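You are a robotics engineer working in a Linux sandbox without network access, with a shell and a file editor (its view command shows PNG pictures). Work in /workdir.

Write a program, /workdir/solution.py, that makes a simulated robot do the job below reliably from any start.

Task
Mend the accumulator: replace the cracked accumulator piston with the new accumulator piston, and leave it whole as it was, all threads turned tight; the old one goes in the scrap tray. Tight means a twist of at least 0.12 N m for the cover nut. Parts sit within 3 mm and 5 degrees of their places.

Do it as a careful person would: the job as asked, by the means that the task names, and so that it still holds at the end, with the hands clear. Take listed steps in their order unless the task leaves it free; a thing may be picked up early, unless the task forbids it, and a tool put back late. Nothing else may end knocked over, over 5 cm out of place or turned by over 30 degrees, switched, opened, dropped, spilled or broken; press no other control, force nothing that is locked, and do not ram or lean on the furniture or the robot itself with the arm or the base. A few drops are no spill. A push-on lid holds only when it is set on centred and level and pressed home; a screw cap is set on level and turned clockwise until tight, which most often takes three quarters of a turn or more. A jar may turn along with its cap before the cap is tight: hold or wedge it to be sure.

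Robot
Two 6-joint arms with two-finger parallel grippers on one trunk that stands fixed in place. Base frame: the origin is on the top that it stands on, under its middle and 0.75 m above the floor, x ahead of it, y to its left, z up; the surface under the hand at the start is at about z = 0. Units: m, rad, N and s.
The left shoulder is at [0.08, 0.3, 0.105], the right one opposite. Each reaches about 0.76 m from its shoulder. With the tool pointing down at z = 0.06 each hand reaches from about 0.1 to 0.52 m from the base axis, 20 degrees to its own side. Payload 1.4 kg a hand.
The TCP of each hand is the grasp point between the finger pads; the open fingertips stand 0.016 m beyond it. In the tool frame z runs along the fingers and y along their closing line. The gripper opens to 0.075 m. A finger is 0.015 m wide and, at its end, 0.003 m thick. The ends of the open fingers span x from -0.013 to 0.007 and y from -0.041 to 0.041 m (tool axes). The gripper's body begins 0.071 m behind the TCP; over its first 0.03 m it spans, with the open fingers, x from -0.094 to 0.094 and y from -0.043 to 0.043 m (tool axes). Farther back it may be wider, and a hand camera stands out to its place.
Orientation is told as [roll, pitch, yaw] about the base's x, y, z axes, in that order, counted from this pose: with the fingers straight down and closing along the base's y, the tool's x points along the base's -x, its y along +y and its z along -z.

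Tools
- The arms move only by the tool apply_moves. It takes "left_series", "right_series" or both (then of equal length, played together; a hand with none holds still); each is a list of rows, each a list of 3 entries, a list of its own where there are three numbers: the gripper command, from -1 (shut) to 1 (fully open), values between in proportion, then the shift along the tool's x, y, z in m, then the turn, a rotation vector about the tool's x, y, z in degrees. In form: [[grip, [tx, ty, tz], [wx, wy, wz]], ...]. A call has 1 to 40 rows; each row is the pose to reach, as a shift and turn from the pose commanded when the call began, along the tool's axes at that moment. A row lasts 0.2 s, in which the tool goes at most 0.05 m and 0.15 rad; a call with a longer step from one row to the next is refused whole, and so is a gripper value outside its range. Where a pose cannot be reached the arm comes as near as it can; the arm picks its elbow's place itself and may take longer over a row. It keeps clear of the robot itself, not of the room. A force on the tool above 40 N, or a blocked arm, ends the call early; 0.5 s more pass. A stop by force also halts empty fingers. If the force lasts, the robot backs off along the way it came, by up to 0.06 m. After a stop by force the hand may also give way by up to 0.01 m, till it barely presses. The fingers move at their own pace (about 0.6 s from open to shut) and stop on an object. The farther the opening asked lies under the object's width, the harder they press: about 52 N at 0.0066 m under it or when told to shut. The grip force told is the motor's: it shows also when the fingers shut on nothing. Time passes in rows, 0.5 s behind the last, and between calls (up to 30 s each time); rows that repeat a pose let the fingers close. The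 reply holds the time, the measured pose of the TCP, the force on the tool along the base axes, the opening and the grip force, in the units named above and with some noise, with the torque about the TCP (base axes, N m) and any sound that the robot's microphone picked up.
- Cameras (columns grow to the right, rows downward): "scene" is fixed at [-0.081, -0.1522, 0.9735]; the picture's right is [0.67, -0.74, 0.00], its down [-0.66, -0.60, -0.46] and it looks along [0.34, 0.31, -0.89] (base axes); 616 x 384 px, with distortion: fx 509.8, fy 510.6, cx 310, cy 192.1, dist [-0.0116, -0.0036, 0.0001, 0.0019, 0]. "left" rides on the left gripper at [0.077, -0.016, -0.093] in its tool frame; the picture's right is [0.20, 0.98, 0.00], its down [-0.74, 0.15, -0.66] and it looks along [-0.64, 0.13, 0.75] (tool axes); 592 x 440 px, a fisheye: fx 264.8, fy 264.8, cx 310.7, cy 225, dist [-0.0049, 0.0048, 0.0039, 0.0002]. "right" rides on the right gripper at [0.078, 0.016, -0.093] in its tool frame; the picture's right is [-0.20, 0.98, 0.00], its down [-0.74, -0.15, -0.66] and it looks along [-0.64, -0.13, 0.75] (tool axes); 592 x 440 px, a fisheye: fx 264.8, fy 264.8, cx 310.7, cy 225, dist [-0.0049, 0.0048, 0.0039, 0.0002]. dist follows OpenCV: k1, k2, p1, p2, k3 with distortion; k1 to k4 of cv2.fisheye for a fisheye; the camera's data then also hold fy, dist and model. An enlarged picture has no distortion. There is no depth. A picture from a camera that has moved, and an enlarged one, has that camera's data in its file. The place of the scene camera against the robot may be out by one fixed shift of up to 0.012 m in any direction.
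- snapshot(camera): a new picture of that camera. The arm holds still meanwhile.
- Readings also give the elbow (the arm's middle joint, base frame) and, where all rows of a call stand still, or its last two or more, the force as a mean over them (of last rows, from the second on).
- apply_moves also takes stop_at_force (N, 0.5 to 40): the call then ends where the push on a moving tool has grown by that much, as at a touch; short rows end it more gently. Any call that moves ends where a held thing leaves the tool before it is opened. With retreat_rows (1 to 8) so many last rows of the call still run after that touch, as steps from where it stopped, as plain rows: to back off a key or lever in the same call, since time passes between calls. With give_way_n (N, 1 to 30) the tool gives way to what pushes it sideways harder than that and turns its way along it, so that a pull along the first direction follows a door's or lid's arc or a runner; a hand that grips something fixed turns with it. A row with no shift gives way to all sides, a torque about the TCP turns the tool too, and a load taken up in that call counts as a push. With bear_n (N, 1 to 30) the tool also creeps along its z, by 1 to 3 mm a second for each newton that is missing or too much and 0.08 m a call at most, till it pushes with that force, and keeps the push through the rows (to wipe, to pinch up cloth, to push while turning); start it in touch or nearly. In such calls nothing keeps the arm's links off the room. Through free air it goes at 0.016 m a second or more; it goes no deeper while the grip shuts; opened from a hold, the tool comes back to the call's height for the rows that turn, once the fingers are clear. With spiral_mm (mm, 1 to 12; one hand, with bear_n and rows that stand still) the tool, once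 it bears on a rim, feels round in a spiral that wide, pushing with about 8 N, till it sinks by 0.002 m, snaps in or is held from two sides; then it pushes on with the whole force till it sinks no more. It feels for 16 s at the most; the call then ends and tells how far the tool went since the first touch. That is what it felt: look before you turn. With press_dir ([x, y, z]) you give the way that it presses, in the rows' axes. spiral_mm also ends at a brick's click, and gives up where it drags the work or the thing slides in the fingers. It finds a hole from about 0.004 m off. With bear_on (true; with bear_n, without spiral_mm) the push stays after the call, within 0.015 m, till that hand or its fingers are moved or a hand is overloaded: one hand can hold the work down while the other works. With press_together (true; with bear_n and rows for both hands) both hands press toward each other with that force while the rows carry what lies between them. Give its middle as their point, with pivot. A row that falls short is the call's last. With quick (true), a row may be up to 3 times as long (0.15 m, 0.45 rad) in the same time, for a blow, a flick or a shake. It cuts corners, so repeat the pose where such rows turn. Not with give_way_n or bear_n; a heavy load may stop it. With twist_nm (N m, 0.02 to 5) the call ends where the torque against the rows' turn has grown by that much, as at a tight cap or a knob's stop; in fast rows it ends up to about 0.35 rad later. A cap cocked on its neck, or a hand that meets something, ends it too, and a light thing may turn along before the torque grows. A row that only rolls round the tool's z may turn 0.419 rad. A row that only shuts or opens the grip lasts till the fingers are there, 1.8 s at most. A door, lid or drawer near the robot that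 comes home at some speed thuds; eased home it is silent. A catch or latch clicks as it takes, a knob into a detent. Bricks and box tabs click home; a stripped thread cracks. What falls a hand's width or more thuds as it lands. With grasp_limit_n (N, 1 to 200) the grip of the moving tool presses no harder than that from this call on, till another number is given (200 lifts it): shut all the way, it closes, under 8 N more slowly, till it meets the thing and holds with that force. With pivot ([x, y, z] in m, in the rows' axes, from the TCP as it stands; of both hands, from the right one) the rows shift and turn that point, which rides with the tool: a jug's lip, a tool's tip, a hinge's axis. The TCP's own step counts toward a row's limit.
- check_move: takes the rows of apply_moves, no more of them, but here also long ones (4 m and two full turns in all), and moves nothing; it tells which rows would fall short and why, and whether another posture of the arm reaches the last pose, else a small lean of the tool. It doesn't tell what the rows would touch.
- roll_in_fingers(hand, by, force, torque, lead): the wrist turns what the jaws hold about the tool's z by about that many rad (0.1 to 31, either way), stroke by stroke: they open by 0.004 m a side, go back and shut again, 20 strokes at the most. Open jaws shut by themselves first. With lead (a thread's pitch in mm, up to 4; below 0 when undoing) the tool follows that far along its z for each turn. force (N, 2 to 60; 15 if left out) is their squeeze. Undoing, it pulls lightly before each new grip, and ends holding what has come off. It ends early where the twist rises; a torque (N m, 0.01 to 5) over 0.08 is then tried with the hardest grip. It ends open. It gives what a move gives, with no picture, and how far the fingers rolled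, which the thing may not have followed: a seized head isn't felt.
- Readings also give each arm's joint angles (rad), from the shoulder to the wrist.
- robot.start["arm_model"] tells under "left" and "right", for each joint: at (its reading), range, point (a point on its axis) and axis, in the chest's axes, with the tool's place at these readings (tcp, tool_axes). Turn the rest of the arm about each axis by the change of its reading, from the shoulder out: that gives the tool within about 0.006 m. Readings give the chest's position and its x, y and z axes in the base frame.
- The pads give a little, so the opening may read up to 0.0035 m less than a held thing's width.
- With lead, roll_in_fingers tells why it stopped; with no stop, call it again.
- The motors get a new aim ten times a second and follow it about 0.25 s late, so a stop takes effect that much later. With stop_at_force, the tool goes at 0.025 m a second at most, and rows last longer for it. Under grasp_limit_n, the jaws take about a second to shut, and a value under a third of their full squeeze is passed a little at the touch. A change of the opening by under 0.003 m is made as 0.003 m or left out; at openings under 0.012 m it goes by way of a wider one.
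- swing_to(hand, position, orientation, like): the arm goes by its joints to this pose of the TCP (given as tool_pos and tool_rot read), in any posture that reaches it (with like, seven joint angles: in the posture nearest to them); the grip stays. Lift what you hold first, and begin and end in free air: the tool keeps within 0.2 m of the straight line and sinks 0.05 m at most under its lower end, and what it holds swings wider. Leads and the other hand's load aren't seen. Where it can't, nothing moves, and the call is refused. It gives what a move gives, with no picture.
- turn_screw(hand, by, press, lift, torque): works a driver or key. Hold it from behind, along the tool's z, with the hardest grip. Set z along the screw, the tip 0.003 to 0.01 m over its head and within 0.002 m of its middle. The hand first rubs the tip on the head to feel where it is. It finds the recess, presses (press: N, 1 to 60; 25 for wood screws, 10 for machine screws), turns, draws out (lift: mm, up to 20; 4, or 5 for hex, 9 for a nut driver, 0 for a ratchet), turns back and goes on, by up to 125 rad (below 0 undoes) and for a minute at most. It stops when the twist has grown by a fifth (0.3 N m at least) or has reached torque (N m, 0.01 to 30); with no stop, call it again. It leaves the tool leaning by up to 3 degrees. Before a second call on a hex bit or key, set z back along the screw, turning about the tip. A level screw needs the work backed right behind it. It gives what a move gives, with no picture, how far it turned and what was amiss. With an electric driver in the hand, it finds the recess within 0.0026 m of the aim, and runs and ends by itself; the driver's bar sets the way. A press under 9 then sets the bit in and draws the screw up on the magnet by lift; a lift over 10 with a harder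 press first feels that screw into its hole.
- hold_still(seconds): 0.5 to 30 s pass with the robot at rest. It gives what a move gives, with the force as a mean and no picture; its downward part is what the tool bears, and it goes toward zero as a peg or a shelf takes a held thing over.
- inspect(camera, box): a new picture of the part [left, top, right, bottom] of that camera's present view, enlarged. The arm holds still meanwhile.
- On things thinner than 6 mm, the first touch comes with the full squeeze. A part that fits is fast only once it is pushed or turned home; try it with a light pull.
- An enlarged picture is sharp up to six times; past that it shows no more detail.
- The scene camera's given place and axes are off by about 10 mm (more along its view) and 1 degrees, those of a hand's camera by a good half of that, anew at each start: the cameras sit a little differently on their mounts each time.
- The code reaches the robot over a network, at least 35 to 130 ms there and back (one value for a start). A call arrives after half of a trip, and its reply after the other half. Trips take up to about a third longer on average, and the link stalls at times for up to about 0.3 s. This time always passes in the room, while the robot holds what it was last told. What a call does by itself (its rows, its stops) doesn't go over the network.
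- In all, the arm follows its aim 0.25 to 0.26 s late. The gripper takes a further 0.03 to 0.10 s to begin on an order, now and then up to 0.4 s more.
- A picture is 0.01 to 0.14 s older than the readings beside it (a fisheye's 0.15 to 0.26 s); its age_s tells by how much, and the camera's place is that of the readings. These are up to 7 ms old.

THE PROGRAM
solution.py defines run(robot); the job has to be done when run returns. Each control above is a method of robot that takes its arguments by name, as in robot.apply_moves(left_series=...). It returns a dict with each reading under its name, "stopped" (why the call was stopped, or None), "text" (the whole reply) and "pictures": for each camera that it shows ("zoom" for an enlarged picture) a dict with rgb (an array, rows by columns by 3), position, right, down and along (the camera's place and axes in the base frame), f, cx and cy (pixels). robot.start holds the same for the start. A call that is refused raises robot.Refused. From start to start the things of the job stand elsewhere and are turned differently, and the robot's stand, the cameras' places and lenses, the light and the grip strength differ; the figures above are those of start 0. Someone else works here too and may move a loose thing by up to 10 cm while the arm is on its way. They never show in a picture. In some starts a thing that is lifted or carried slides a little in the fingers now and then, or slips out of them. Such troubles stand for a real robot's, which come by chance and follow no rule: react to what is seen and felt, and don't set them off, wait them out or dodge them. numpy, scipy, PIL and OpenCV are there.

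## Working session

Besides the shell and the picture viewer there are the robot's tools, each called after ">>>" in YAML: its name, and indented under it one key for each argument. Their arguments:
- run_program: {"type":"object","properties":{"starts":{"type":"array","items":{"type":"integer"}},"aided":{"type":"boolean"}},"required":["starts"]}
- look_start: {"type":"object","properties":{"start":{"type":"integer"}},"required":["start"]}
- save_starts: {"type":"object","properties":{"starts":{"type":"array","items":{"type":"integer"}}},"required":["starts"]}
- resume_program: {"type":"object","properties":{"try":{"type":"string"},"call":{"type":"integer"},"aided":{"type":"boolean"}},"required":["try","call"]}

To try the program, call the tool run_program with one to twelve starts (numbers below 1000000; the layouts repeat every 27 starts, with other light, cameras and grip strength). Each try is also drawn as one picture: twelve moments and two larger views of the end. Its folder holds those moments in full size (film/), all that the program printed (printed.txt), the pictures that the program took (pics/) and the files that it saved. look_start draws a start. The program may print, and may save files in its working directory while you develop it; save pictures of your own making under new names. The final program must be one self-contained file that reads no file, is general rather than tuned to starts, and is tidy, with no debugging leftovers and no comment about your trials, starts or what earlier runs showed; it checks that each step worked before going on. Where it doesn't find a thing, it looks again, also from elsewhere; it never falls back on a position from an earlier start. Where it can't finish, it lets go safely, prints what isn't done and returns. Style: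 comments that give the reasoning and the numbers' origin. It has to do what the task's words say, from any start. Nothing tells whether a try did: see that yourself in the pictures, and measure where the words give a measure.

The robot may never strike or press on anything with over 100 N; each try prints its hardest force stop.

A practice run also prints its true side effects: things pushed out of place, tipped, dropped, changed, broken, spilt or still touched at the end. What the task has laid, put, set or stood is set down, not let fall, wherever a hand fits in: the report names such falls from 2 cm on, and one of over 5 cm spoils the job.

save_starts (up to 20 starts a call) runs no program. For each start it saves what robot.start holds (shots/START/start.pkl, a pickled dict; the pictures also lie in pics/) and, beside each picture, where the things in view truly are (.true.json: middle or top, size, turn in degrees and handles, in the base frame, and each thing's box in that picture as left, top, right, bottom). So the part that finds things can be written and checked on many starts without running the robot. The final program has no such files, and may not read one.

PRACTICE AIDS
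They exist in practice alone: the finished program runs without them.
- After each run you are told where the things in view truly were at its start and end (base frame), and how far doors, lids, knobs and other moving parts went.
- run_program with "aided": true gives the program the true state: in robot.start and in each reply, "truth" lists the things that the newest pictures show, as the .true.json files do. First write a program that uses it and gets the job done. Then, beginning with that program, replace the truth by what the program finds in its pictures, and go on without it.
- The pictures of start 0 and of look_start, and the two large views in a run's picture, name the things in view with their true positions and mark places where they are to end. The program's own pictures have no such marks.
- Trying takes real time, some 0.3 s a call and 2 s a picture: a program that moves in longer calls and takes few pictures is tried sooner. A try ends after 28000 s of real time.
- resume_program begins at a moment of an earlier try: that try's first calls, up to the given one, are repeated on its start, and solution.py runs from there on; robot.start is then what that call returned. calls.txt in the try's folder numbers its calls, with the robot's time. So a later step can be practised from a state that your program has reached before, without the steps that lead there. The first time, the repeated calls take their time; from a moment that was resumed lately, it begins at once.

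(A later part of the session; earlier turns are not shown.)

View /workdir/runs/061_start218/film.png

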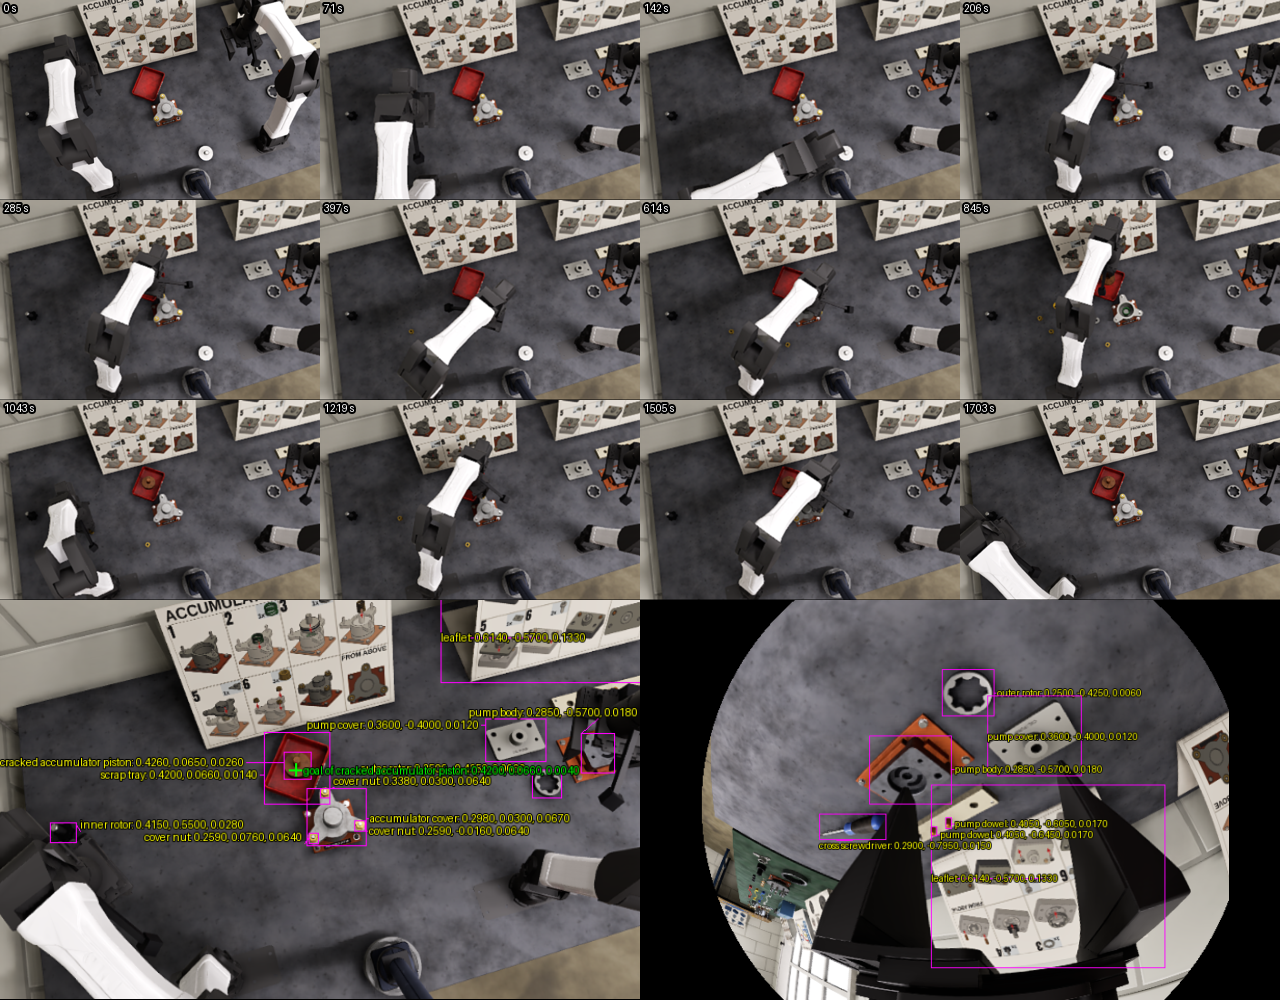

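```bash
cd /workdir; ./mkfinal.sh; python3 dev/lint.py; cp solution.py dev/final_2.py; md5sum solution.py; sed -n 1,325p solution.py | sed -n 1,102p; cat src/c_vision.py | grep -v '#D$'
```

```text
1800 solution.py
unused local pitch in lattice 99
unused local points in distance 172
unused local width in hand_points 313
unused local u in hand_points 313
unused local light in grey 407
unused local light in brass 419
unused local light in brown 423
unused local light in scarlet 427
unused local at in moved 523
unused local spot in turns 884
unused local eye in masked 961
unused local points in masked 961
unused local z in route 1220
unused local most in route 1220
unused local u in park 1250
unused local away in park 1250
unused local z in park 1250
unused local chain in fan 1271
unused globals {'run'}
unused attrs {'__init__'}
3+ blank lines []
2f8f0baa92d139675c06c31e39d9d96b  solution.py
"""Mends the accumulator: swaps its cracked piston for the new one, and closes it again.

The order is the leaflet's, first backward and then forward: nuts, cover, narrow spring, piston. The
wide spring under the piston stays where it is. Each part is stood on a free place of the bench.

The arms' readings are millimetres and degrees off, while the fits allow about 1 mm. So everything
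is done by a hand's own camera, which matches outline models of the parts to the edges in its
pictures. Its place is measured against the fingers, and the hand's against the accumulator.
"""
from contextlib import suppress
from itertools import product

import cv2
import numpy as np
from scipy.optimize import least_squares
from scipy.spatial import ConvexHull
from scipy.spatial.transform import Rotation as Rot

# ---------------------------------------------------------------- poses (4 x 4, m and rad)

DOWN = np.diag([-1.0, 1.0, -1.0])       # the tool's axes with the fingers straight down
THIRD = 2 * np.pi / 3


def frame(R=np.eye(3), p=(0, 0, 0)):
    T = np.eye(4)
    T[:3, :3], T[:3, 3] = R, p
    return T


def turn(x, y, z):
    return Rot.from_rotvec([x, y, z]).as_matrix()


def flat(x, y, z=0.0, yaw=0.0):
    return frame(turn(0, 0, yaw), (x, y, z))


def inv(T):
    return frame(T[:3, :3].T, -T[:3, :3].T @ T[:3, 3])


def put(T, points):
    return np.asarray(points) @ T[:3, :3].T + T[:3, 3]


def step(x):
    """The pose of a shift and a rotation vector; gap() is its inverse."""
    return frame(turn(*x[3:]), x[:3])


def gap(T):
    return np.r_[T[:3, 3], Rot.from_matrix(T[:3, :3]).as_rotvec()]


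def unit(v):
    return v / np.maximum(np.linalg.norm(v, axis=-1, keepdims=True), 1e-12)


def wrap(angle, period=2 * np.pi):
    return (angle + period / 2) % period - period / 2


def raised(T, dz):
    return flat(0, 0, dz) @ T


def yaw_of(T):
    return np.arctan2(T[1, 0] - T[0, 1], T[0, 0] + T[1, 1])


def heading(T):
    """Where a hand faces: its camera looks that way and the fingers widen toward it."""
    return yaw_of(T @ frame(DOWN))


def azimuth(v):
    return np.arctan2(v[1], v[0])


def stance(p, yaw, lean=0.0):
    """A hand at p, facing yaw, with the fingers leaning forward from straight down."""
    return frame(turn(0, 0, yaw) @ turn(0, -lean, 0) @ DOWN, p)


def apart(A, B):
    return np.linalg.norm(A[:2, 3] - B[:2, 3])


def circle(r, n=24, at=(0, 0), phase=0.0):
    a = phase + np.arange(n) * 2 * np.pi / n
    return np.c_[np.cos(a), np.sin(a)] * r + at


def box(x0, x1, y0, y1):
    return np.array([(x0, y0), (x1, y0), (x1, y1), (x0, y1)])


def lattice(span, pitch):
    """Shifts that fill +-span along each axis."""
    axes = [np.arange(-int(s / pitch), int(s / pitch) + 1) * pitch for s in span]
    return np.stack(np.meshgrid(*axes, indexing="ij"), -1).reshape(-1, 3)


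# ---------------------------------------------------------------- finding outlines in pictures

HIDDEN = 0.25           # the rating of what is out of sight, which speaks neither for nor against


class View:
    """An enlarged picture with its gradients. pose is the camera's; blockers (shape, pose) hide what is behind."""

    def __init__(self, picture, pose):
        self.rgb, self.f = picture["rgb"], picture["f"]
        self.centre, self.size = np.array([picture["cx"], picture["cy"]]), np.array(self.rgb.shape[1::-1])
        self.pose, self.blockers, self.maps = pose, [], {}
        self.smooth = cv2.GaussianBlur(self.rgb.astype(np.float32), (0, 0), 0.8)
        light = self.smooth.mean(2)
        self.level = np.percentile(light, 40)       # the table is the commonest thing, and a dark one
        table = np.median(self.smooth[np.abs(light - self.level) <= 0.2 * self.level], axis=0) + 4
        self.cast = table / table.mean()
        # Contrast is taken against the local brightness, so that edges in shadow count alike.
        level = 32 * (cv2.blur(light, (31, 31))[..., None] + 25)
        self.gx, self.gy = cv2.Scharr(self.smooth, -1, 1, 0) / level, cv2.Scharr(self.smooth, -1, 0, 1) / level

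    def pixel(self, points):
        p = (points - self.pose[:3, 3]) @ self.pose[:3, :3]
        return self.f * p[..., :2] / np.maximum(p[..., 2:], 1e-3) + self.centre

    def shows(self, points, grow=0.0006):
        uv = self.pixel(points)
        seen = (uv > 3).all(-1) & (uv < self.size - 4).all(-1)
        for shape, T in self.blockers:
            seen &= ~shape.hides(put(inv(T), self.pose[:3, 3]), put(inv(T), points), grow)
        return seen

    def outline(self, shape, T):
        """The edge points (the shape's own frame) that face the camera, their pixels and normals."""
        points, tangents = shape.edges(put(np.linalg.inv(T), self.pose[:3, 3]))
        uv = self.pixel(put(T, points))
        return points, uv, unit(self.pixel(put(T, points + 1e-4 * tangents)) - uv)[:, ::-1] * [1, -1]

    def share(self, shape, T):
        """How much of that outline nothing hides."""
        return self.shows(put(T, self.outline(shape, T)[0])).mean()

    def colours(self):
        """Brightness, redness and yellowness against the table's grey, which takes out light and cast."""
        r, g, b = np.moveaxis((self.smooth + 4) / (self.level + 4) / self.cast, 2, 0)
        return (r + g + b) / 3, (r - g) / (r + g + b), (g - b) / (r + g + b)

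    def edge_maps(self, slack):
        """For eight directions, how surely such an edge passes within slack pixels."""
        if slack in self.maps:
            return list(self.maps[slack])
        maps = self.maps.setdefault(slack, [])
        disc = cv2.getStructuringElement(cv2.MORPH_ELLIPSE, (2 * round(slack) + 1,) * 2)
        for angle in np.arange(8) * np.pi / 8:
            c, s = float(np.cos(angle)), float(np.sin(angle))
            across, along = self.gx * c + self.gy * s, self.gy * c - self.gx * s
            edge = np.maximum(np.sqrt((across ** 2).mean(2)) - 2 * np.sqrt((along ** 2).mean(2)), 0) ** 2
            maps.append(cv2.GaussianBlur(cv2.dilate(edge / (edge + 0.025 ** 2), disc), (0, 0), 0.7 * slack))
        return list(maps)


def camera_pose(picture):
    U, _, V = np.linalg.svd(np.array([picture["right"], picture["down"], picture["along"]]).T)
    return frame(U @ V, picture["position"])


def sample(image, uv):
    return cv2.remap(image, uv.astype(np.float32), None, cv2.INTER_LINEAR, borderMode=cv2.BORDER_REPLICATE)


def above(value, limit, softness):
    return np.clip(0.5 + (value - limit) / (2 * softness), 0, 1)


# How well a pixel's brightness, redness and yellowness suit each material (0 to 1).
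def grey(light, red, yellow):
    return above(0.06, np.hypot(red, yellow), 0.025)


def bare(light, red, yellow):
    return grey(light, red, yellow) * above(2.0, light, 0.25)


def white(light, red, yellow):
    return grey(light, red, yellow) * above(light, 1.35, 0.2)


def brass(light, red, yellow):
    return above(yellow, 0.07, 0.03) * above(yellow, 0.8 * red, 0.03)


def brown(light, red, yellow):
    return above(red + yellow, 0.07, 0.03) * above(0.3, red, 0.05)


def scarlet(light, red, yellow):
    return above(red, 0.15, 0.06) * above(0.07, yellow, 0.04)


def rate(view, shape, poses, shifts, pitch, tint=None, alone=True):
    """How much the picture looks like the shape (0 to 1), for each of the poses and each shift.

    The outline has to lie on edges. With a tint, the inside must also have that colour, and round a
    thing that stands alone there must be bare table, which rules out the leaflet's prints of it.
    """
    middle = poses[0][:3, 3] + shifts.mean(0)
    distance = np.linalg.norm(middle - view.pose[:3, 3])
    maps = view.edge_maps(max(1.0, round(pitch * view.f / distance) / 2))
    if tint:
        colours = view.colours()
        maps += [tint(*colours), bare(*colours)]
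    u, v = np.meshgrid(*(np.arange(4, n, 8) for n in view.size))
    rays = np.c_[(np.c_[u.ravel(), v.ravel()] - view.centre) / view.f, np.ones(u.size)] @ view.pose[:3, :3].T
    reach = (put(poses[0], shape.middle)[2] - view.pose[2, 3]) / np.minimum(rays[:, 2:], -0.05)
    seen = view.shows(view.pose[:3, 3] + rays * np.abs(reach), 0.001).reshape(u.shape)
    seen = cv2.resize(seen.astype(np.uint8), tuple(view.size), interpolation=cv2.INTER_NEAREST)
    maps = np.pad(np.where(seen, np.array(maps), HIDDEN), ((0, 0), (1, 1), (1, 1)), constant_values=HIDDEN)

    scores = np.zeros((len(poses), len(shifts)))
    # Which edges show is worked out once for all the shifts within about 13 degrees of view.
    cells = np.unique(np.round((shifts - shifts.mean(0)) / (0.23 * distance)), axis=0, return_inverse=True)[1].ravel()
    for cell in range(cells.max() + 1):
        some = shifts[cells == cell]

        def mean(layer, points):
            uv = np.clip(view.pixel(points + some[:, None]) + 1.5, 0, view.size + 1).astype(int)
            return maps[layer, uv[..., 1], uv[..., 0]].mean(1) if len(points) else 0.0

        for k, T in enumerate(poses):
            there = frame(p=some.mean(0)) @ T
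            points, _, normal = view.outline(shape, there)
            few = slice(None, None, 1 + len(points) // 150)
            sector = np.round(np.arctan2(normal[:, 1], normal[:, 0]) / np.pi * 8).astype(int) % 8
            score = mean(sector[few], put(T, points[few]))
            if tint:
                spokes, eye = points[few][::2] - shape.middle, put(inv(there), view.pose[:3, 3])
                rim = shape.middle + 1.1 * spokes + 0.003 * unit(spokes)
                rim = rim[~shape.hides(eye, eye + 2 * (rim - eye), 0.0015)]
                score = score * np.minimum(mean(8, put(T, shape.middle + 0.75 * spokes)) / 0.6, 1)
                score = score * (np.minimum(mean(9, put(T, rim)) / 0.6, 1) if alone else 1)
            scores[k, cells == cell] = score
    return scores


def peaks(view, uv, normal, reach, keep=5):
    """Along each normal, the offsets (px) and strengths of the strongest edges within reach."""
    offsets, along = np.arange(-reach, reach + 1.0), normal[:, ::-1] * [1, -1]
    slope = 0
    for k in (-1.5, 0, 1.5):
        at = uv[:, None] + offsets[None, :, None] * normal[:, None] + k * along[:, None]
        slope = slope + (sample(view.gx, at) * normal[:, None, :1] + sample(view.gy, at) * normal[:, None, 1:]) / 3
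    edge = np.sqrt((slope ** 2).mean(2))
    left, mid, right = edge[:, :-2], edge[:, 1:-1], edge[:, 2:]
    top = np.where((mid > left) & (mid >= right), mid, 0)
    best = np.argsort(-top, 1)[:, :keep]
    vertex = (0.5 * (left - right) / np.minimum(left - 2 * mid + right, -1e-9)).clip(-0.5, 0.5)
    return offsets[1:-1][best] + np.take_along_axis(vertex, best, 1), np.take_along_axis(top, best, 1)


def pull(offsets, strengths, now, width):
    """Where the nearby edges draw each point to, and how surely (0 to 1)."""
    weight = strengths / (strengths + 0.03) * np.exp(-0.5 * ((offsets - now[:, None]) / width) ** 2)
    total = weight.sum(1)
    return (weight * offsets).sum(1) / (total + 1e-9), total / (total + 0.1)


def fit(terms, T, sigma, first=None, widths=(5, 3.5, 2.5, 1.5, 1, 0.7)):
    """Moves a pose T till the outlines of terms (view, shape) lie on edges.

    sigma says how far it may go (shifts and turns in the shape's own axes), first is a better guess
    to begin from, and the catch narrows through widths (px). Gives the pose and the share of the
    outline that lies on a clear edge.
    """
    # The size is a seventh unknown: it is all that one picture tells of distance, and must not count for too much.
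    sigma = np.r_[sigma, terms[0][1].slack / terms[0][1].radius]
    x = np.zeros(7) if first is None else np.r_[gap(inv(T) @ first), 0]

    def pose(x):
        return T @ step(x[:6]) @ np.diag([1 + x[6]] * 3 + [1])

    for width in widths:
        marks = []
        for view, shape in terms:
            outline = view.outline(shape, pose(x))
            seen = view.shows(put(pose(x), outline[0]))
            if seen.sum() < 12:
                return T, 0.0
            marks.append((view, *(part[seen] for part in outline)))
        found = [peaks(view, uv, normal, int(3 * width + 3)) for view, _, uv, normal in marks]
        offsets, strengths = (np.concatenate(part) for part in zip(*found))

        def moved(x):
            at = pose(x)
            return np.concatenate([((view.pixel(put(at, points)) - uv) * normal).sum(1)
                                   for view, points, uv, normal in marks])

        J = np.array([(moved(x + 1e-6 * e) - moved(x)) / 1e-6 for e in np.eye(7)]).T
        for _ in range(8):
            now = moved(x)
            aim, weight = pull(offsets, strengths, now, width)
            weight = weight / (2 * width + 1) ** 2
            x = x + np.linalg.solve(J.T @ (J * weight[:, None]) + np.diag(sigma ** -2),
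                                    J.T @ (weight * (aim - now)) - x / sigma ** 2)
    near = np.abs(offsets - moved(x)[:, None]) < 1.5
    return T @ step(x[:6]), ((strengths * near).max(1) > 0.025).mean()


def search(view, shape, poses, shifts, pitch, sigma, tint=None, alone=True, tries=3):
    """The best of all poses and shifts, fitted: its pose and its rating."""
    scores = rate(view, shape, poses, shifts, pitch, tint, alone)
    found = []
    for _ in range(tries):
        k, n = np.unravel_index(scores.argmax(), scores.shape)
        T, _ = fit([(view, shape)], frame(p=shifts[n]) @ poses[k], sigma)
        found.append((T, rate(view, shape, [T], np.zeros((1, 3)), 0.001, tint, alone)[0, 0]))
        alike = [np.linalg.norm(gap(inv(poses[k]) @ P)[3:]) < 0.25 for P in poses]
        scores[np.ix_(alike, np.linalg.norm(shifts - shifts[n], axis=1) < 2.5 * pitch)] = 0
    return max(found, key=lambda result: result[1])
```

```bash
cd /workdir; diff dev/final_1.py solution.py; grep -n -i "start \|trial\|earlier\|debug\|open(\|import \|say(\|note(\|stage(" solution.py
```

```text
857a858
>         self.slack = 0.005 if shape is SPRING else 0.0025   # of its seen height: one coil looks like the next
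858a860
>         self.cramped = False                                # whether the fingers have no room to take it squarely
880c882
<         return (0.051, 0.057) if self.by_disc else self.jaws[1]
---
>         return (0.051, 0.057) if self.by_disc else (0.006, FULL) if self.cramped else self.jaws[1]
895a898,901
>     def breadth(self, T):
>         """The opening that it fills between fingers at T."""
>         return 2 * np.abs(put(inv(T) @ self.pose, self.shape.points)[:, 1]).max()
> 
933a940
>         self.tried = []         # the grips so far at the part that is being picked up
953a961,966
>     def masked(self, thing, T):
>         """The share of a part that other things hide from the camera of the hand at T."""
>         eye, points = (T @ self.hand.mount)[:3, 3], put(thing.pose, thing.shape.points)
>         hidden = [shape.hides(put(inv(at), eye), put(inv(at), points)) for shape, at in self.solids(thing)]
>         return np.any(hidden, axis=0).mean()
> 
1044c1057
<         if rating < least or np.linalg.norm(off[:2]) > 0.003 or abs(off[2]) > rise / 2 + 0.0025:
---
>         if rating < least or np.linalg.norm(off[:2]) > 0.003 or abs(off[2]) > rise / 2 + thing.slack:
1140,1141c1153,1163
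<     def plan(self, things, wanted, hands):
<         """Gives parts places that these hands reach, with up to the margin wanted; returns the least margin.
---
>     def usable(self, hands):
>         """For each cell, whether all these hands reach it, straight down and with 35 mm to spare."""
>         x, y, _ = self.cells.reshape(-1, 3).T
>         spans = self.spans(hands)
>         return ((spans > 0.18) & (spans < 0.43)).all(0) & (x > 0.13) & (np.abs(y) < SIDE)
> 
>     def spans(self, hands):
>         return np.array([np.linalg.norm(self.cells[..., :2] - hand.chain.base, axis=2).ravel() for hand in hands])
> 
>     def plan(self, things, hands):
>         """Gives parts places that these hands reach, with a margin of up to 35 mm; False if there are none.
1144,1145c1166
<         straight down, after someone has moved it by 10 cm. The margin is also kept from the end of
<         the arm's reach. The largest part chooses first.
---
>         straight down, after someone has moved it by 10 cm. The largest part chooses first.
1147,1151c1168,1169
<         cells = self.cells.reshape(-1, 3)
<         x, y, _ = cells.T
<         spans = np.array([np.linalg.norm(cells[:, :2] - hand.chain.base, axis=1) for hand in hands])
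<         usable = ((spans > 0.18) & (spans < 0.465 - wanted)).all(0) & (x > 0.13) & (np.abs(y) < SIDE)
<         awkward = np.maximum(np.abs(spans - 0.29) - 0.05, 0).max(0) + np.maximum(0.2 - x, 0)
---
>         cells, usable = self.cells.reshape(-1, 3), self.usable(hands)
>         awkward = np.maximum(np.abs(self.spans(hands) - 0.29) - 0.05, 0).max(0) + np.maximum(0.2 - cells[:, 0], 0)
1153c1171
<         for most in np.arange(wanted, 0.001, -0.006):
---
>         for most in np.arange(0.035, 0.001, -0.006):
1161,1162c1179,1180
<                 return least
<         return 0
---
>                 return True
>         return False
1319c1337
<         self.scout(self.nuts + [self.cover, self.spring], 0.035)
---
>         self.scout(self.nuts + [self.cover, self.spring])
1321c1339
<     def scout(self, things, margin, *helpers):
---
>     def scout(self, things, *helpers):
1324c1342
<         if not self.plan(things, margin, hands):
---
>         if not self.plan(things, hands):
1327c1345
<             if not self.plan(things, margin, hands):
---
>             if not self.plan(things, hands):
1348c1366
<         """The most natural heading and lean (the first is best) that leave the hand room at a loose part.
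---
>         """The most natural heading, lean (the first is best) and opening that leave the hand room at a loose part.
1350c1368,1369
<         The fingers lean about their closing line, so that they still lie flat against the part.
---
>         The fingers lean about their closing line, so that they still lie flat against the part. As a
>         last resort, a nut or the spring is taken at any heading, with only 3 mm to spare on each side.
1353c1372,1375
<         for yaw, lean in product({round(thing.square(bearing + roll), 6) for roll in ROLLS}, leans):
---
>         grips = list(product({round(thing.square(bearing + roll), 6) for roll in ROLLS}, leans, [False]))
>         if thing.shape in (NUT, SPRING):
>             grips += product(bearing + np.arange(-7, 8) * np.pi / 12, np.linspace(-1, 1, 5) * LEANS[-1], [True])
>         for yaw, lean, cramped in grips:
1355c1377,1379
<             room = self.clearance(T, self.hand.opening, thing)
---
>             opening = thing.breadth(T) + 0.006 if cramped else thing.opening + 0.008
>             room = min(self.clearance(raised(T, rise), share * opening, thing)
>                        for rise, share in ((0.04, 1), (0.02, 1), (0, 1), (0, 0.6)))
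1357,1359c1381,1387
<                 cost = abs(yaw - bearing) + 6 * abs(abs(lean) - leans[0]) + 200 * max(0.012 - room, 0)
<                 options.append((cost + 10 * thing.head_first(T), yaw, lean))
<         for _, yaw, lean in sorted(options):
---
>                 awkward = 20 + abs(thing.square(yaw) - yaw) if cramped else (
>                     abs(yaw - bearing) + 6 * abs(abs(lean) - leans[0]) + 10 * thing.head_first(T))
>                 hidden = max(self.masked(thing, raised(T, 0.008)) - 0.2, 0)
>                 failed = sum(apart(T, U) < 0.015 and np.linalg.norm(gap(inv(T) @ U)[3:]) < 0.35 for U in self.tried)
>                 cost = awkward + 200 * max(0.012 - room, 0) + 30 * hidden + 12 * failed
>                 options.append((cost, yaw, lean, cramped, opening))
>         for _, yaw, lean, cramped, opening in sorted(options):
1361c1389,1391
<                 return yaw, lean
---
>                 self.tried.append(thing.grasp(yaw, lean))
>                 thing.cramped = cramped
>                 return yaw, lean, opening
1366c1396
<         hand = self.hand
---
>         hand, opening = self.hand, self.hand.opening
1370c1400
<             hand.grip(thing.opening)
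---
>             hand.grip(opening)
1411,1412c1441,1442
<         self.hand.grip(thing.opening + 0.008)
<         yaw, lean = self.approach(thing, leans)
---
>         yaw, lean, opening = self.approach(thing, leans)
>         self.hand.grip(opening)
1418c1448
<             yaw = thing.square(yaw)
---
>             yaw = yaw if thing.cramped else thing.square(yaw)
1424,1443d1453
<     def turn_up(self, thing):
<         """Turns a fallen part by 1.2 rad, from where it tips onto its foot, or from its head onto its side.
< 
<         The fingers take it leaning one way and let go leaning the other. The wrist does that only
<         across the arm, and the gripper needs room; else the part is first carried to where it can.
<         """
<         self.scout([thing], 0.1)
<         place = self.places.pop(thing)[:3, 3]
<         if self.take(thing, (LEANS[-1], -LEANS[-1], 0)):
<             grip = self.hand.pose
<             lean = np.arcsin(grip[:3, 2] @ turn(0, 0, heading(grip))[:, 0]) * (1 if thing.head_first(grip) else -1)
<             goals = [stance(place, self.hand.chain.bearing(place) + roll, lean) @ flat(0, 0, -PAD) for roll in ROLLS]
<             goals = [raised(T, max(-put(T @ self.held, thing.shape.points)[:, 2].min(), 0.0075)) for T in goals[::-1]]
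<             goals = (T for T in goals if self.hand.holds(T, 0.1) and self.clearance(T, thing.opening) > 0.005)
<             goal = next((T for T in goals if self.reaches(T)), None)
<             if goal is None:
<                 raise Stuck(f"there is no room to stand the {thing.name} up")
<             self.travel(raised(goal, 0.03))
<             self.lower(goal)
< 
1446c1456,1457
<         for _ in range(9):
---
>         self.tried = []
>         for _ in range(10):
1449c1460,1461
<                 self.turn_up(thing)
---
>                 if self.take(thing, (LEANS[-1], -LEANS[-1], 0)):
>                     self.turn_up(thing)
1509a1522,1543
>     def turn_up(self, thing):
>         """Sets a fallen part down turned by 1.2 rad, from where it tips onto its foot, or from its head onto its side.
> 
>         The fingers took it leaning one way and let go leaning the other. If they could not take it
>         so, it is only carried to where they have room for that.
>         """
>         hand, grip = self.hand, self.hand.pose
>         lean = np.arcsin(grip[:3, 2] @ turn(0, 0, heading(grip))[:, 0])
>         proper = -LEANS[-1] if thing.head_first(thing.grasp(heading(grip), LEANS[-1])) else LEANS[-1]
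>         leans = (lean, proper) if abs(lean) < 0.3 or thing.cramped or thing.head_first(grip) else (-lean,)
>         margins = np.where(self.usable([hand]), self.margins(thing, {}), -1)
>         roomiest = np.argsort(-margins)[:(margins > 0.002).sum():5]
>         for place, roll in product(self.cells.reshape(-1, 3)[roomiest] + (0, 0, 0.0075), ROLLS[::-1]):
>             goal, *later = (stance(place, hand.chain.bearing(place) + roll, a) @ flat(0, 0, -PAD) for a in leans)
>             goal = raised(goal, max(-put(goal @ self.held, thing.shape.points)[:, 2].min(), 0))
>             roomy = all(self.clearance(T, thing.opening) > 0.007 and hand.holds(T) for T in (goal, *later))
>             if roomy and self.reaches(goal):
>                 self.tried = []
>                 self.travel(raised(goal, 0.03))
>                 return self.lower(goal)
>         raise Stuck(f"there is no room to stand the {thing.name} up")
> 
1511a1546,1547
>         if not thing.upright:
>             return self.turn_up(thing)
1514c1550
<                 self.scout([thing], 0.035, *helpers)
---
>                 self.scout([thing], *helpers)
1545c1581,1582
<         rest = FREE if thing in self.nuts else seat[2, 3]
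---
>         # A nut reads 1.6 mm under FREE, give or take 0.9 mm, and 4.7 mm higher if it hangs on the stud's chamfer.
>         rest, slack = (FREE, 0.0005) if thing in self.nuts else (seat[2, 3], thing.slack)
1571c1608
<                 if foot < rest + 0.0025:
---
>                 if foot < rest + slack:
1697c1734
<         thing.fitted = False
---
>         thing.fitted = thing.cramped = False
1712c1749,1750
<                 if thing is self.old or (hand is self.main and lean < (0.08 if thing in self.nuts else 0.3)):
---
>                 upright = lean < (0.08 if thing in self.nuts else 0.3) and not thing.cramped
>                 if thing is self.old or (hand is self.main and upright):
10:from contextlib import suppress
11:from itertools import product
13:import cv2
14:import numpy as np
15:from scipy.optimize import least_squares
16:from scipy.spatial import ConvexHull
17:from scipy.spatial.transform import Rotation as Rot
1675:                start = hand.pose
```

```bash
cd /workdir && md5sum solution.py dev/final_2.py && wc -l solution.py && sed -n 1,420p solution.py
```

```text
2f8f0baa92d139675c06c31e39d9d96b  solution.py
2f8f0baa92d139675c06c31e39d9d96b  dev/final_2.py
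1800 solution.py
"""Mends the accumulator: swaps its cracked piston for the new one, and closes it again.

The order is the leaflet's, first backward and then forward: nuts, cover, narrow spring, piston. The
wide spring under the piston stays where it is. Each part is stood on a free place of the bench.

The arms' readings are millimetres and degrees off, while the fits allow about 1 mm. So everything
is done by a hand's own camera, which matches outline models of the parts to the edges in its
pictures. Its place is measured against the fingers, and the hand's against the accumulator.
"""
from contextlib import suppress
from itertools import product

import cv2
import numpy as np
from scipy.optimize import least_squares
from scipy.spatial import ConvexHull
from scipy.spatial.transform import Rotation as Rot

# ---------------------------------------------------------------- poses (4 x 4, m and rad)

DOWN = np.diag([-1.0, 1.0, -1.0])       # the tool's axes with the fingers straight down
THIRD = 2 * np.pi / 3


def frame(R=np.eye(3), p=(0, 0, 0)):
    T = np.eye(4)
    T[:3, :3], T[:3, 3] = R, p
    return T


def turn(x, y, z):
    return Rot.from_rotvec([x, y, z]).as_matrix()


def flat(x, y, z=0.0, yaw=0.0):
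    return frame(turn(0, 0, yaw), (x, y, z))


def inv(T):
    return frame(T[:3, :3].T, -T[:3, :3].T @ T[:3, 3])


def put(T, points):
    return np.asarray(points) @ T[:3, :3].T + T[:3, 3]


def step(x):
    """The pose of a shift and a rotation vector; gap() is its inverse."""
    return frame(turn(*x[3:]), x[:3])


def gap(T):
    return np.r_[T[:3, 3], Rot.from_matrix(T[:3, :3]).as_rotvec()]


def unit(v):
    return v / np.maximum(np.linalg.norm(v, axis=-1, keepdims=True), 1e-12)


def wrap(angle, period=2 * np.pi):
    return (angle + period / 2) % period - period / 2


def raised(T, dz):
    return flat(0, 0, dz) @ T


def yaw_of(T):
    return np.arctan2(T[1, 0] - T[0, 1], T[0, 0] + T[1, 1])


def heading(T):
    """Where a hand faces: its camera looks that way and the fingers widen toward it."""
    return yaw_of(T @ frame(DOWN))


def azimuth(v):
    return np.arctan2(v[1], v[0])


def stance(p, yaw, lean=0.0):
    """A hand at p, facing yaw, with the fingers leaning forward from straight down."""
    return frame(turn(0, 0, yaw) @ turn(0, -lean, 0) @ DOWN, p)


def apart(A, B):
    return np.linalg.norm(A[:2, 3] - B[:2, 3])


def circle(r, n=24, at=(0, 0), phase=0.0):
    a = phase + np.arange(n) * 2 * np.pi / n
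    return np.c_[np.cos(a), np.sin(a)] * r + at


def box(x0, x1, y0, y1):
    return np.array([(x0, y0), (x1, y0), (x1, y1), (x0, y1)])


def lattice(span, pitch):
    """Shifts that fill +-span along each axis."""
    axes = [np.arange(-int(s / pitch), int(s / pitch) + 1) * pitch for s in span]
    return np.stack(np.meshgrid(*axes, indexing="ij"), -1).reshape(-1, 3)


# ---------------------------------------------------------------- outline models


class Shape:
    """The edges that a thing shows in a picture, and the convex solids that hide edges."""

    def __init__(self, slack=0.0001):
        self.points, self.tangents = np.zeros((0, 3)), np.zeros((0, 3))
        self.solids, self.rods, self.slack = [], [], slack      # slack: how far its size may be off

    def _mark(self, points, tangents):
        self.points, self.tangents = np.r_[self.points, points], np.r_[self.tangents, tangents]
        return self

    def line(self, a, b, n):
        a, b = np.array(a, float), np.array(b, float)
        return self._mark(a + (b - a) * ((np.arange(n) + 0.5) / n)[:, None], np.tile(unit(b - a), (n, 1)))

    def loop(self, corners, z, pitch):
        for a, b in zip(corners, np.roll(corners, 1, 0)):
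            self.line(np.r_[a, z], np.r_[b, z], max(2, int(np.linalg.norm(b - a) / pitch)))
        return self

    def arc(self, r, z, n, at=(0, 0), span=(0, 2 * np.pi)):
        a = span[0] + (np.arange(n) + 0.5) / n * (span[1] - span[0])
        return self._mark(np.c_[r * np.cos(a) + at[0], r * np.sin(a) + at[1], np.full(n, z)],
                          np.c_[-np.sin(a), np.cos(a), np.zeros(n)])

    def prism(self, corners, z0, z1):
        side = unit(np.roll(corners, -1, 0) - corners)
        normal = np.c_[side[:, 1], -side[:, 0], np.zeros(len(side))]
        walls = np.c_[normal, (normal[:, :2] * corners).sum(1)]
        self.solids.append(np.r_[walls, [[0, 0, 1, z1], [0, 0, -1, -z0]]])
        return self

    def hull(self, points):
        self.solids.append(np.unique(ConvexHull(points).equations.round(7), axis=0) * [1, 1, 1, -1])
        return self

    def rod(self, r, z0, z1, n, at=(0, 0)):
        """An upright cylinder, whose two side edges depend on where it is seen from."""
        self.rods.append((np.array(at), r, z0, z1, n))
        return self.prism(circle(r, 20, at), z0, z1)

    def add(self, other, T=np.eye(4), edges=True):
        if edges:
            self._mark(put(T, other.points), other.tangents @ T[:3, :3].T)
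            self.rods += [(put(T, np.r_[c, 0])[:2], r, z0 + T[2, 3], z1 + T[2, 3], n)
                          for c, r, z0, z1, n in other.rods]
        for planes in other.solids:
            normal = planes[:, :3] @ T[:3, :3].T
            self.solids.append(np.c_[normal, planes[:, 3] + normal @ T[:3, 3]])
        return self

    @property
    def middle(self):
        return np.array([0, 0, (self.points[:, 2].min() + self.points[:, 2].max()) / 2])

    @property
    def radius(self):
        return np.linalg.norm(self.points[:, :2], axis=1).max()

    def tipped(self, tilt, spin=0.0):
        """Its pose when it is tipped toward x and lies on z = 0, with its middle over the origin."""
        R = turn(0, tilt, 0) @ turn(0, 0, spin)
        return frame(R, np.r_[-(R @ self.middle)[:2], -(self.points @ R[2]).min()])

    def distance(self, points):
        """About how far each point lies outside the solids."""
        return np.min([(points @ planes[:, :3].T - planes[:, 3]).max(1) for planes in self.solids], axis=0)

    def edges(self, eye):
        """The edge points and their tangents that are in sight from eye."""
        sides = Shape()._mark(self.points, self.tangents)
        for c, r, z0, z1, n in self.rods:
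            d = eye[:2] - c
            half = np.arccos(min(1, r / max(np.linalg.norm(d), 1e-6)))
            for a in np.arctan2(d[1], d[0]) + np.array([half, -half]):
                xy = c + r * np.array([np.cos(a), np.sin(a)])
                sides.line(np.r_[xy, z0], np.r_[xy, z1], n)
        seen = ~self.hides(eye, sides.points)
        return sides.points[seen], sides.tangents[seen]

    def hides(self, eye, points, grow=-0.0002):
        """Which rays from eye to the points pass through a solid, grown by so much."""
        hidden = np.zeros(len(points), bool)
        for planes in self.solids:
            rate = (points - eye) @ planes[:, :3].T
            t = (planes[:, 3] + grow - planes[:, :3] @ eye) / np.where(np.abs(rate) < 1e-12, 1e-12, rate)
            enter, leave = np.where(rate < 0, t, 0).max(1), np.where(rate >= 0, t, 1).min(1)
            hidden |= np.maximum(enter, 0) < np.minimum(leave, 1)
        return hidden


# The parts' sizes were measured from hand-camera pictures. The accumulator's frame has its origin
# on the table under the bore, and x toward the stud opposite the label. Each loose part has its
# origin in the middle of its foot.
STUD_R, STUD_TOP = 0.053, 0.072         # the studs' circle and their tops
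SEAT, DECK = 0.052, 0.059               # the cover lies on SEAT, the nuts on DECK
FREE = 0.067                            # a nut's foot leaves the thread here, and still sits on the stud's plain tip
PISTON_Z, SPRING_Z = 0.028, 0.046       # the feet of the fitted piston and of the spring on it
TRAY_FLOOR = 0.004


def lobed(shape, z0, z1):
    """Adds the three-eared plate that body and cover have in common."""
    a = np.linspace(-1.41, 1.41, 9)
    tip, root = np.c_[STUD_R + 0.012 * np.cos(a), 0.012 * np.sin(a)], np.array([0.0326, 0.0153])
    ear = Shape().prism(np.r_[[root * [1, -1]], tip, [root]], z0, z1)
    for z in (z0, z1):
        ear.line(np.r_[root * [1, -1], z], np.r_[tip[0], z], 10).line(np.r_[root, z], np.r_[tip[-1], z], 10)
        ear.arc(0.012, z, 14, (STUD_R, 0), (a[0], a[-1]))
        if z == z1 or z == 0:
            ear.arc(0.036, z, 16, span=(0.44, THIRD - 0.44))
    for k in range(3):
        shape.add(ear, flat(0, 0, 0, k * THIRD))
    return shape.prism(circle(0.036), z0, z1)


def make_plate():
    plate = box(-0.045, 0.045, -0.05, 0.05)
    shape = Shape().prism(plate, 0, 0.0049).loop(plate, 0.0049, 0.004)
    shape.loop(box(-0.0438, -0.0351, -0.028, 0.028), 0.0061, 0.0025)        # the label
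    for bolt in box(-0.036, 0.036, -0.041, 0.041):
        shape.arc(0.0065, 0.0068, 12, bolt).prism(circle(0.0048, 8, bolt), 0, 0.0105)
    return shape


def make_body():
    shape = make_plate().prism(circle(0.036), 0, SEAT)
    for c in circle(STUD_R, 3):
        shape.arc(0.003, STUD_TOP, 12, c).rod(0.004, SEAT, STUD_TOP - 0.001, 6, c)
    return lobed(shape, 0.042, SEAT)


def make_boss():
    shape = Shape().rod(0.019, 0.007, 0.028, 6).prism(circle(0.017), 0.02, 0.030)
    return shape.arc(0.017, 0.030, 40).arc(0.019, 0.028, 30).arc(0.019, 0.0071, 30)


def make_cover(holes):
    shape = lobed(make_boss(), 0, 0.007)
    for c in circle(STUD_R, 3) if holes else ():
        shape.arc(0.0046, 0.007, 16, c)
    return shape


def make_nut():
    corners = circle(0.0088, 6)
    shape = Shape().prism(corners, 0, 0.0109).loop(corners, 0.0109, 0.0015)
    for c in corners:
        shape.line(np.r_[c, 0.002], np.r_[c, 0.0109], 4)
    shape.prism(circle(0.009), 0.0005, 0.0013).arc(0.0095, 0.0003, 30)     # the flange
    return shape.arc(0.0042, 0.0109, 20).arc(0.0044, 0, 20)


def make_stem():
    shape = Shape().rod(0.008, 0.025, 0.042, 10).prism(circle(0.006), 0.04, 0.044)
    return shape.arc(0.008, 0.042, 20).arc(0.006, 0.044, 20)


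def make_piston():
    shape = make_stem().rod(0.0275, 0, 0.018, 4).prism(circle(0.008), 0.018, 0.03)
    return shape.arc(0.0275, 0.018, 70).arc(0.0275, 0.001, 30).arc(0.021, 0, 30)       # it is hollow below


def make_spring():
    shape = Shape(0.0003).rod(0.0115, 0.001, 0.028, 14)         # coils make a rough outline
    return shape.arc(0.0117, 0.028, 36).arc(0.0087, 0.028, 28).arc(0.0116, 0.002, 30).arc(0.0087, 0.001, 28)


def make_tray():
    shape = Shape().prism(box(-0.064, 0.064, -0.049, 0.049), 0, TRAY_FLOOR)
    for k in range(4):
        a, b = (0.065, 0.05) if k % 2 else (0.05, 0.065)
        wall = Shape().prism(box(0.006 - a, a - 0.006, b - 0.004, b - 0.001), 0, 0.027)
        wall.line((0.01 - a, b, 0.027), (a - 0.01, b, 0.027), 24)
        wall.arc(0.01, 0.027, 4, (a - 0.01, b - 0.01), (0, np.pi / 2))
        shape.add(wall, flat(0, 0, 0, (k + 1) * np.pi / 2))
    return shape


def make_fingers(width):
    """Both fingers at that opening, in the tool's frame."""
    shape = Shape()
    for side in (1, -1):
        def corner(x, y, z):
            return np.array([x, side * (width / 2 + y), z])

        def part(p, q, u0, u1, n):
            shape.line(p + (q - p) * u0, p + (q - p) * u1, n)

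        near, far = corner(0.0066, -0.0002, 0.016), corner(-0.0065, -0.0002, 0.016)
        slope, root = corner(-0.0377, 0.0012, -0.020), corner(0.0075, 0.002, -0.06)
        tip, knee = corner(0.0066, 0.0027, 0.016), corner(0.0061, 0.0077, -0.0101)
        shoulder = corner(0.0063, 0.020, -0.040)
        part(near, far, 0.15, 0.8, 8)
        part(far, slope, 0.08, 1, 22)
        part(tip, knee, 0.1, 0.95, 14)
        part(knee, shoulder, 0.05, 1, 22)
        part(near, tip, 0.3, 0.7, 2)
        shape.hull([near, far, 2 * slope - far, root, tip, knee, corner(-0.0065, 0.002, 0.016),
                    corner(-0.06, 0.005, -0.056), corner(0.006, 0.0077, -0.06)])
        shape.hull([knee, knee + 1.7 * (shoulder - knee), root, corner(0.006, 0.002, -0.01),
                    corner(-0.04, 0.003, -0.06), corner(-0.04, 0.025, -0.06)])
    return shape


def hand_points(width):
    """Points on the fingers' outer edges and on the underside of the gripper's body (its given span)."""
    u = np.linspace(0, 1, 9)[:, None]
    edges = [(1 - u) * (x0, width / 2 + 0.003, 0.016) + u * (x1, width / 2 + 0.025, -0.056)
             for x0, x1 in ((0.007, 0.007), (-0.007, -0.069))]
    body = lattice((0.094, 0.047, 0), 0.0155) + (0, 0, -0.071)
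    return np.concatenate(edges + [edge * (1, -1, 1) for edge in edges] + [body])


COVER, NUT, PISTON, SPRING, TRAY = make_cover(True), make_nut(), make_piston(), make_spring(), make_tray()
STEM, BOSS = make_stem(), make_boss()                                       # what tells a fitted piston or cover
OPEN_BODY = make_body().arc(0.0294, SEAT, 60)                               # with the bore's chamfer
CLOSED_BODY = make_body().add(make_cover(False), flat(0, 0, SEAT))
PLATE = make_plate().add(CLOSED_BODY, edges=False)                          # all that tells the three ears apart
# A leaflet is a board 0.42 m wide that leans back by 30 degrees from its foot, where its origin is.
# This solid is about 1 cm larger, since its foot is found only that well.
LEAFLET = Shape().hull([(x, y, z) for x, z in ((-0.01, 0), (0.15, 0.277), (0.2, 0)) for y in (-0.22, 0.22)])


# ---------------------------------------------------------------- finding outlines in pictures

HIDDEN = 0.25           # the rating of what is out of sight, which speaks neither for nor against


class View:
    """An enlarged picture with its gradients. pose is the camera's; blockers (shape, pose) hide what is behind."""

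    def __init__(self, picture, pose):
        self.rgb, self.f = picture["rgb"], picture["f"]
        self.centre, self.size = np.array([picture["cx"], picture["cy"]]), np.array(self.rgb.shape[1::-1])
        self.pose, self.blockers, self.maps = pose, [], {}
        self.smooth = cv2.GaussianBlur(self.rgb.astype(np.float32), (0, 0), 0.8)
        light = self.smooth.mean(2)
        self.level = np.percentile(light, 40)       # the table is the commonest thing, and a dark one
        table = np.median(self.smooth[np.abs(light - self.level) <= 0.2 * self.level], axis=0) + 4
        self.cast = table / table.mean()
        # Contrast is taken against the local brightness, so that edges in shadow count alike.
        level = 32 * (cv2.blur(light, (31, 31))[..., None] + 25)
        self.gx, self.gy = cv2.Scharr(self.smooth, -1, 1, 0) / level, cv2.Scharr(self.smooth, -1, 0, 1) / level

    def pixel(self, points):
        p = (points - self.pose[:3, 3]) @ self.pose[:3, :3]
        return self.f * p[..., :2] / np.maximum(p[..., 2:], 1e-3) + self.centre

    def shows(self, points, grow=0.0006):
        uv = self.pixel(points)
        seen = (uv > 3).all(-1) & (uv < self.size - 4).all(-1)
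        for shape, T in self.blockers:
            seen &= ~shape.hides(put(inv(T), self.pose[:3, 3]), put(inv(T), points), grow)
        return seen

    def outline(self, shape, T):
        """The edge points (the shape's own frame) that face the camera, their pixels and normals."""
        points, tangents = shape.edges(put(np.linalg.inv(T), self.pose[:3, 3]))
        uv = self.pixel(put(T, points))
        return points, uv, unit(self.pixel(put(T, points + 1e-4 * tangents)) - uv)[:, ::-1] * [1, -1]

    def share(self, shape, T):
        """How much of that outline nothing hides."""
        return self.shows(put(T, self.outline(shape, T)[0])).mean()

    def colours(self):
        """Brightness, redness and yellowness against the table's grey, which takes out light and cast."""
        r, g, b = np.moveaxis((self.smooth + 4) / (self.level + 4) / self.cast, 2, 0)
        return (r + g + b) / 3, (r - g) / (r + g + b), (g - b) / (r + g + b)

    def edge_maps(self, slack):
        """For eight directions, how surely such an edge passes within slack pixels."""
        if slack in self.maps:
            return list(self.maps[slack])
        maps = self.maps.setdefault(slack, [])
        disc = cv2.getStructuringElement(cv2.MORPH_ELLIPSE, (2 * round(slack) + 1,) * 2)
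        for angle in np.arange(8) * np.pi / 8:
            c, s = float(np.cos(angle)), float(np.sin(angle))
            across, along = self.gx * c + self.gy * s, self.gy * c - self.gx * s
            edge = np.maximum(np.sqrt((across ** 2).mean(2)) - 2 * np.sqrt((along ** 2).mean(2)), 0) ** 2
            maps.append(cv2.GaussianBlur(cv2.dilate(edge / (edge + 0.025 ** 2), disc), (0, 0), 0.7 * slack))
        return list(maps)


def camera_pose(picture):
    U, _, V = np.linalg.svd(np.array([picture["right"], picture["down"], picture["along"]]).T)
    return frame(U @ V, picture["position"])


def sample(image, uv):
    return cv2.remap(image, uv.astype(np.float32), None, cv2.INTER_LINEAR, borderMode=cv2.BORDER_REPLICATE)


def above(value, limit, softness):
    return np.clip(0.5 + (value - limit) / (2 * softness), 0, 1)


# How well a pixel's brightness, redness and yellowness suit each material (0 to 1).
def grey(light, red, yellow):
    return above(0.06, np.hypot(red, yellow), 0.025)


def bare(light, red, yellow):
    return grey(light, red, yellow) * above(2.0, light, 0.25)


def white(light, red, yellow):
    return grey(light, red, yellow) * above(light, 1.35, 0.2)


def brass(light, red, yellow):
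    return above(yellow, 0.07, 0.03) * above(yellow, 0.8 * red, 0.03)
```

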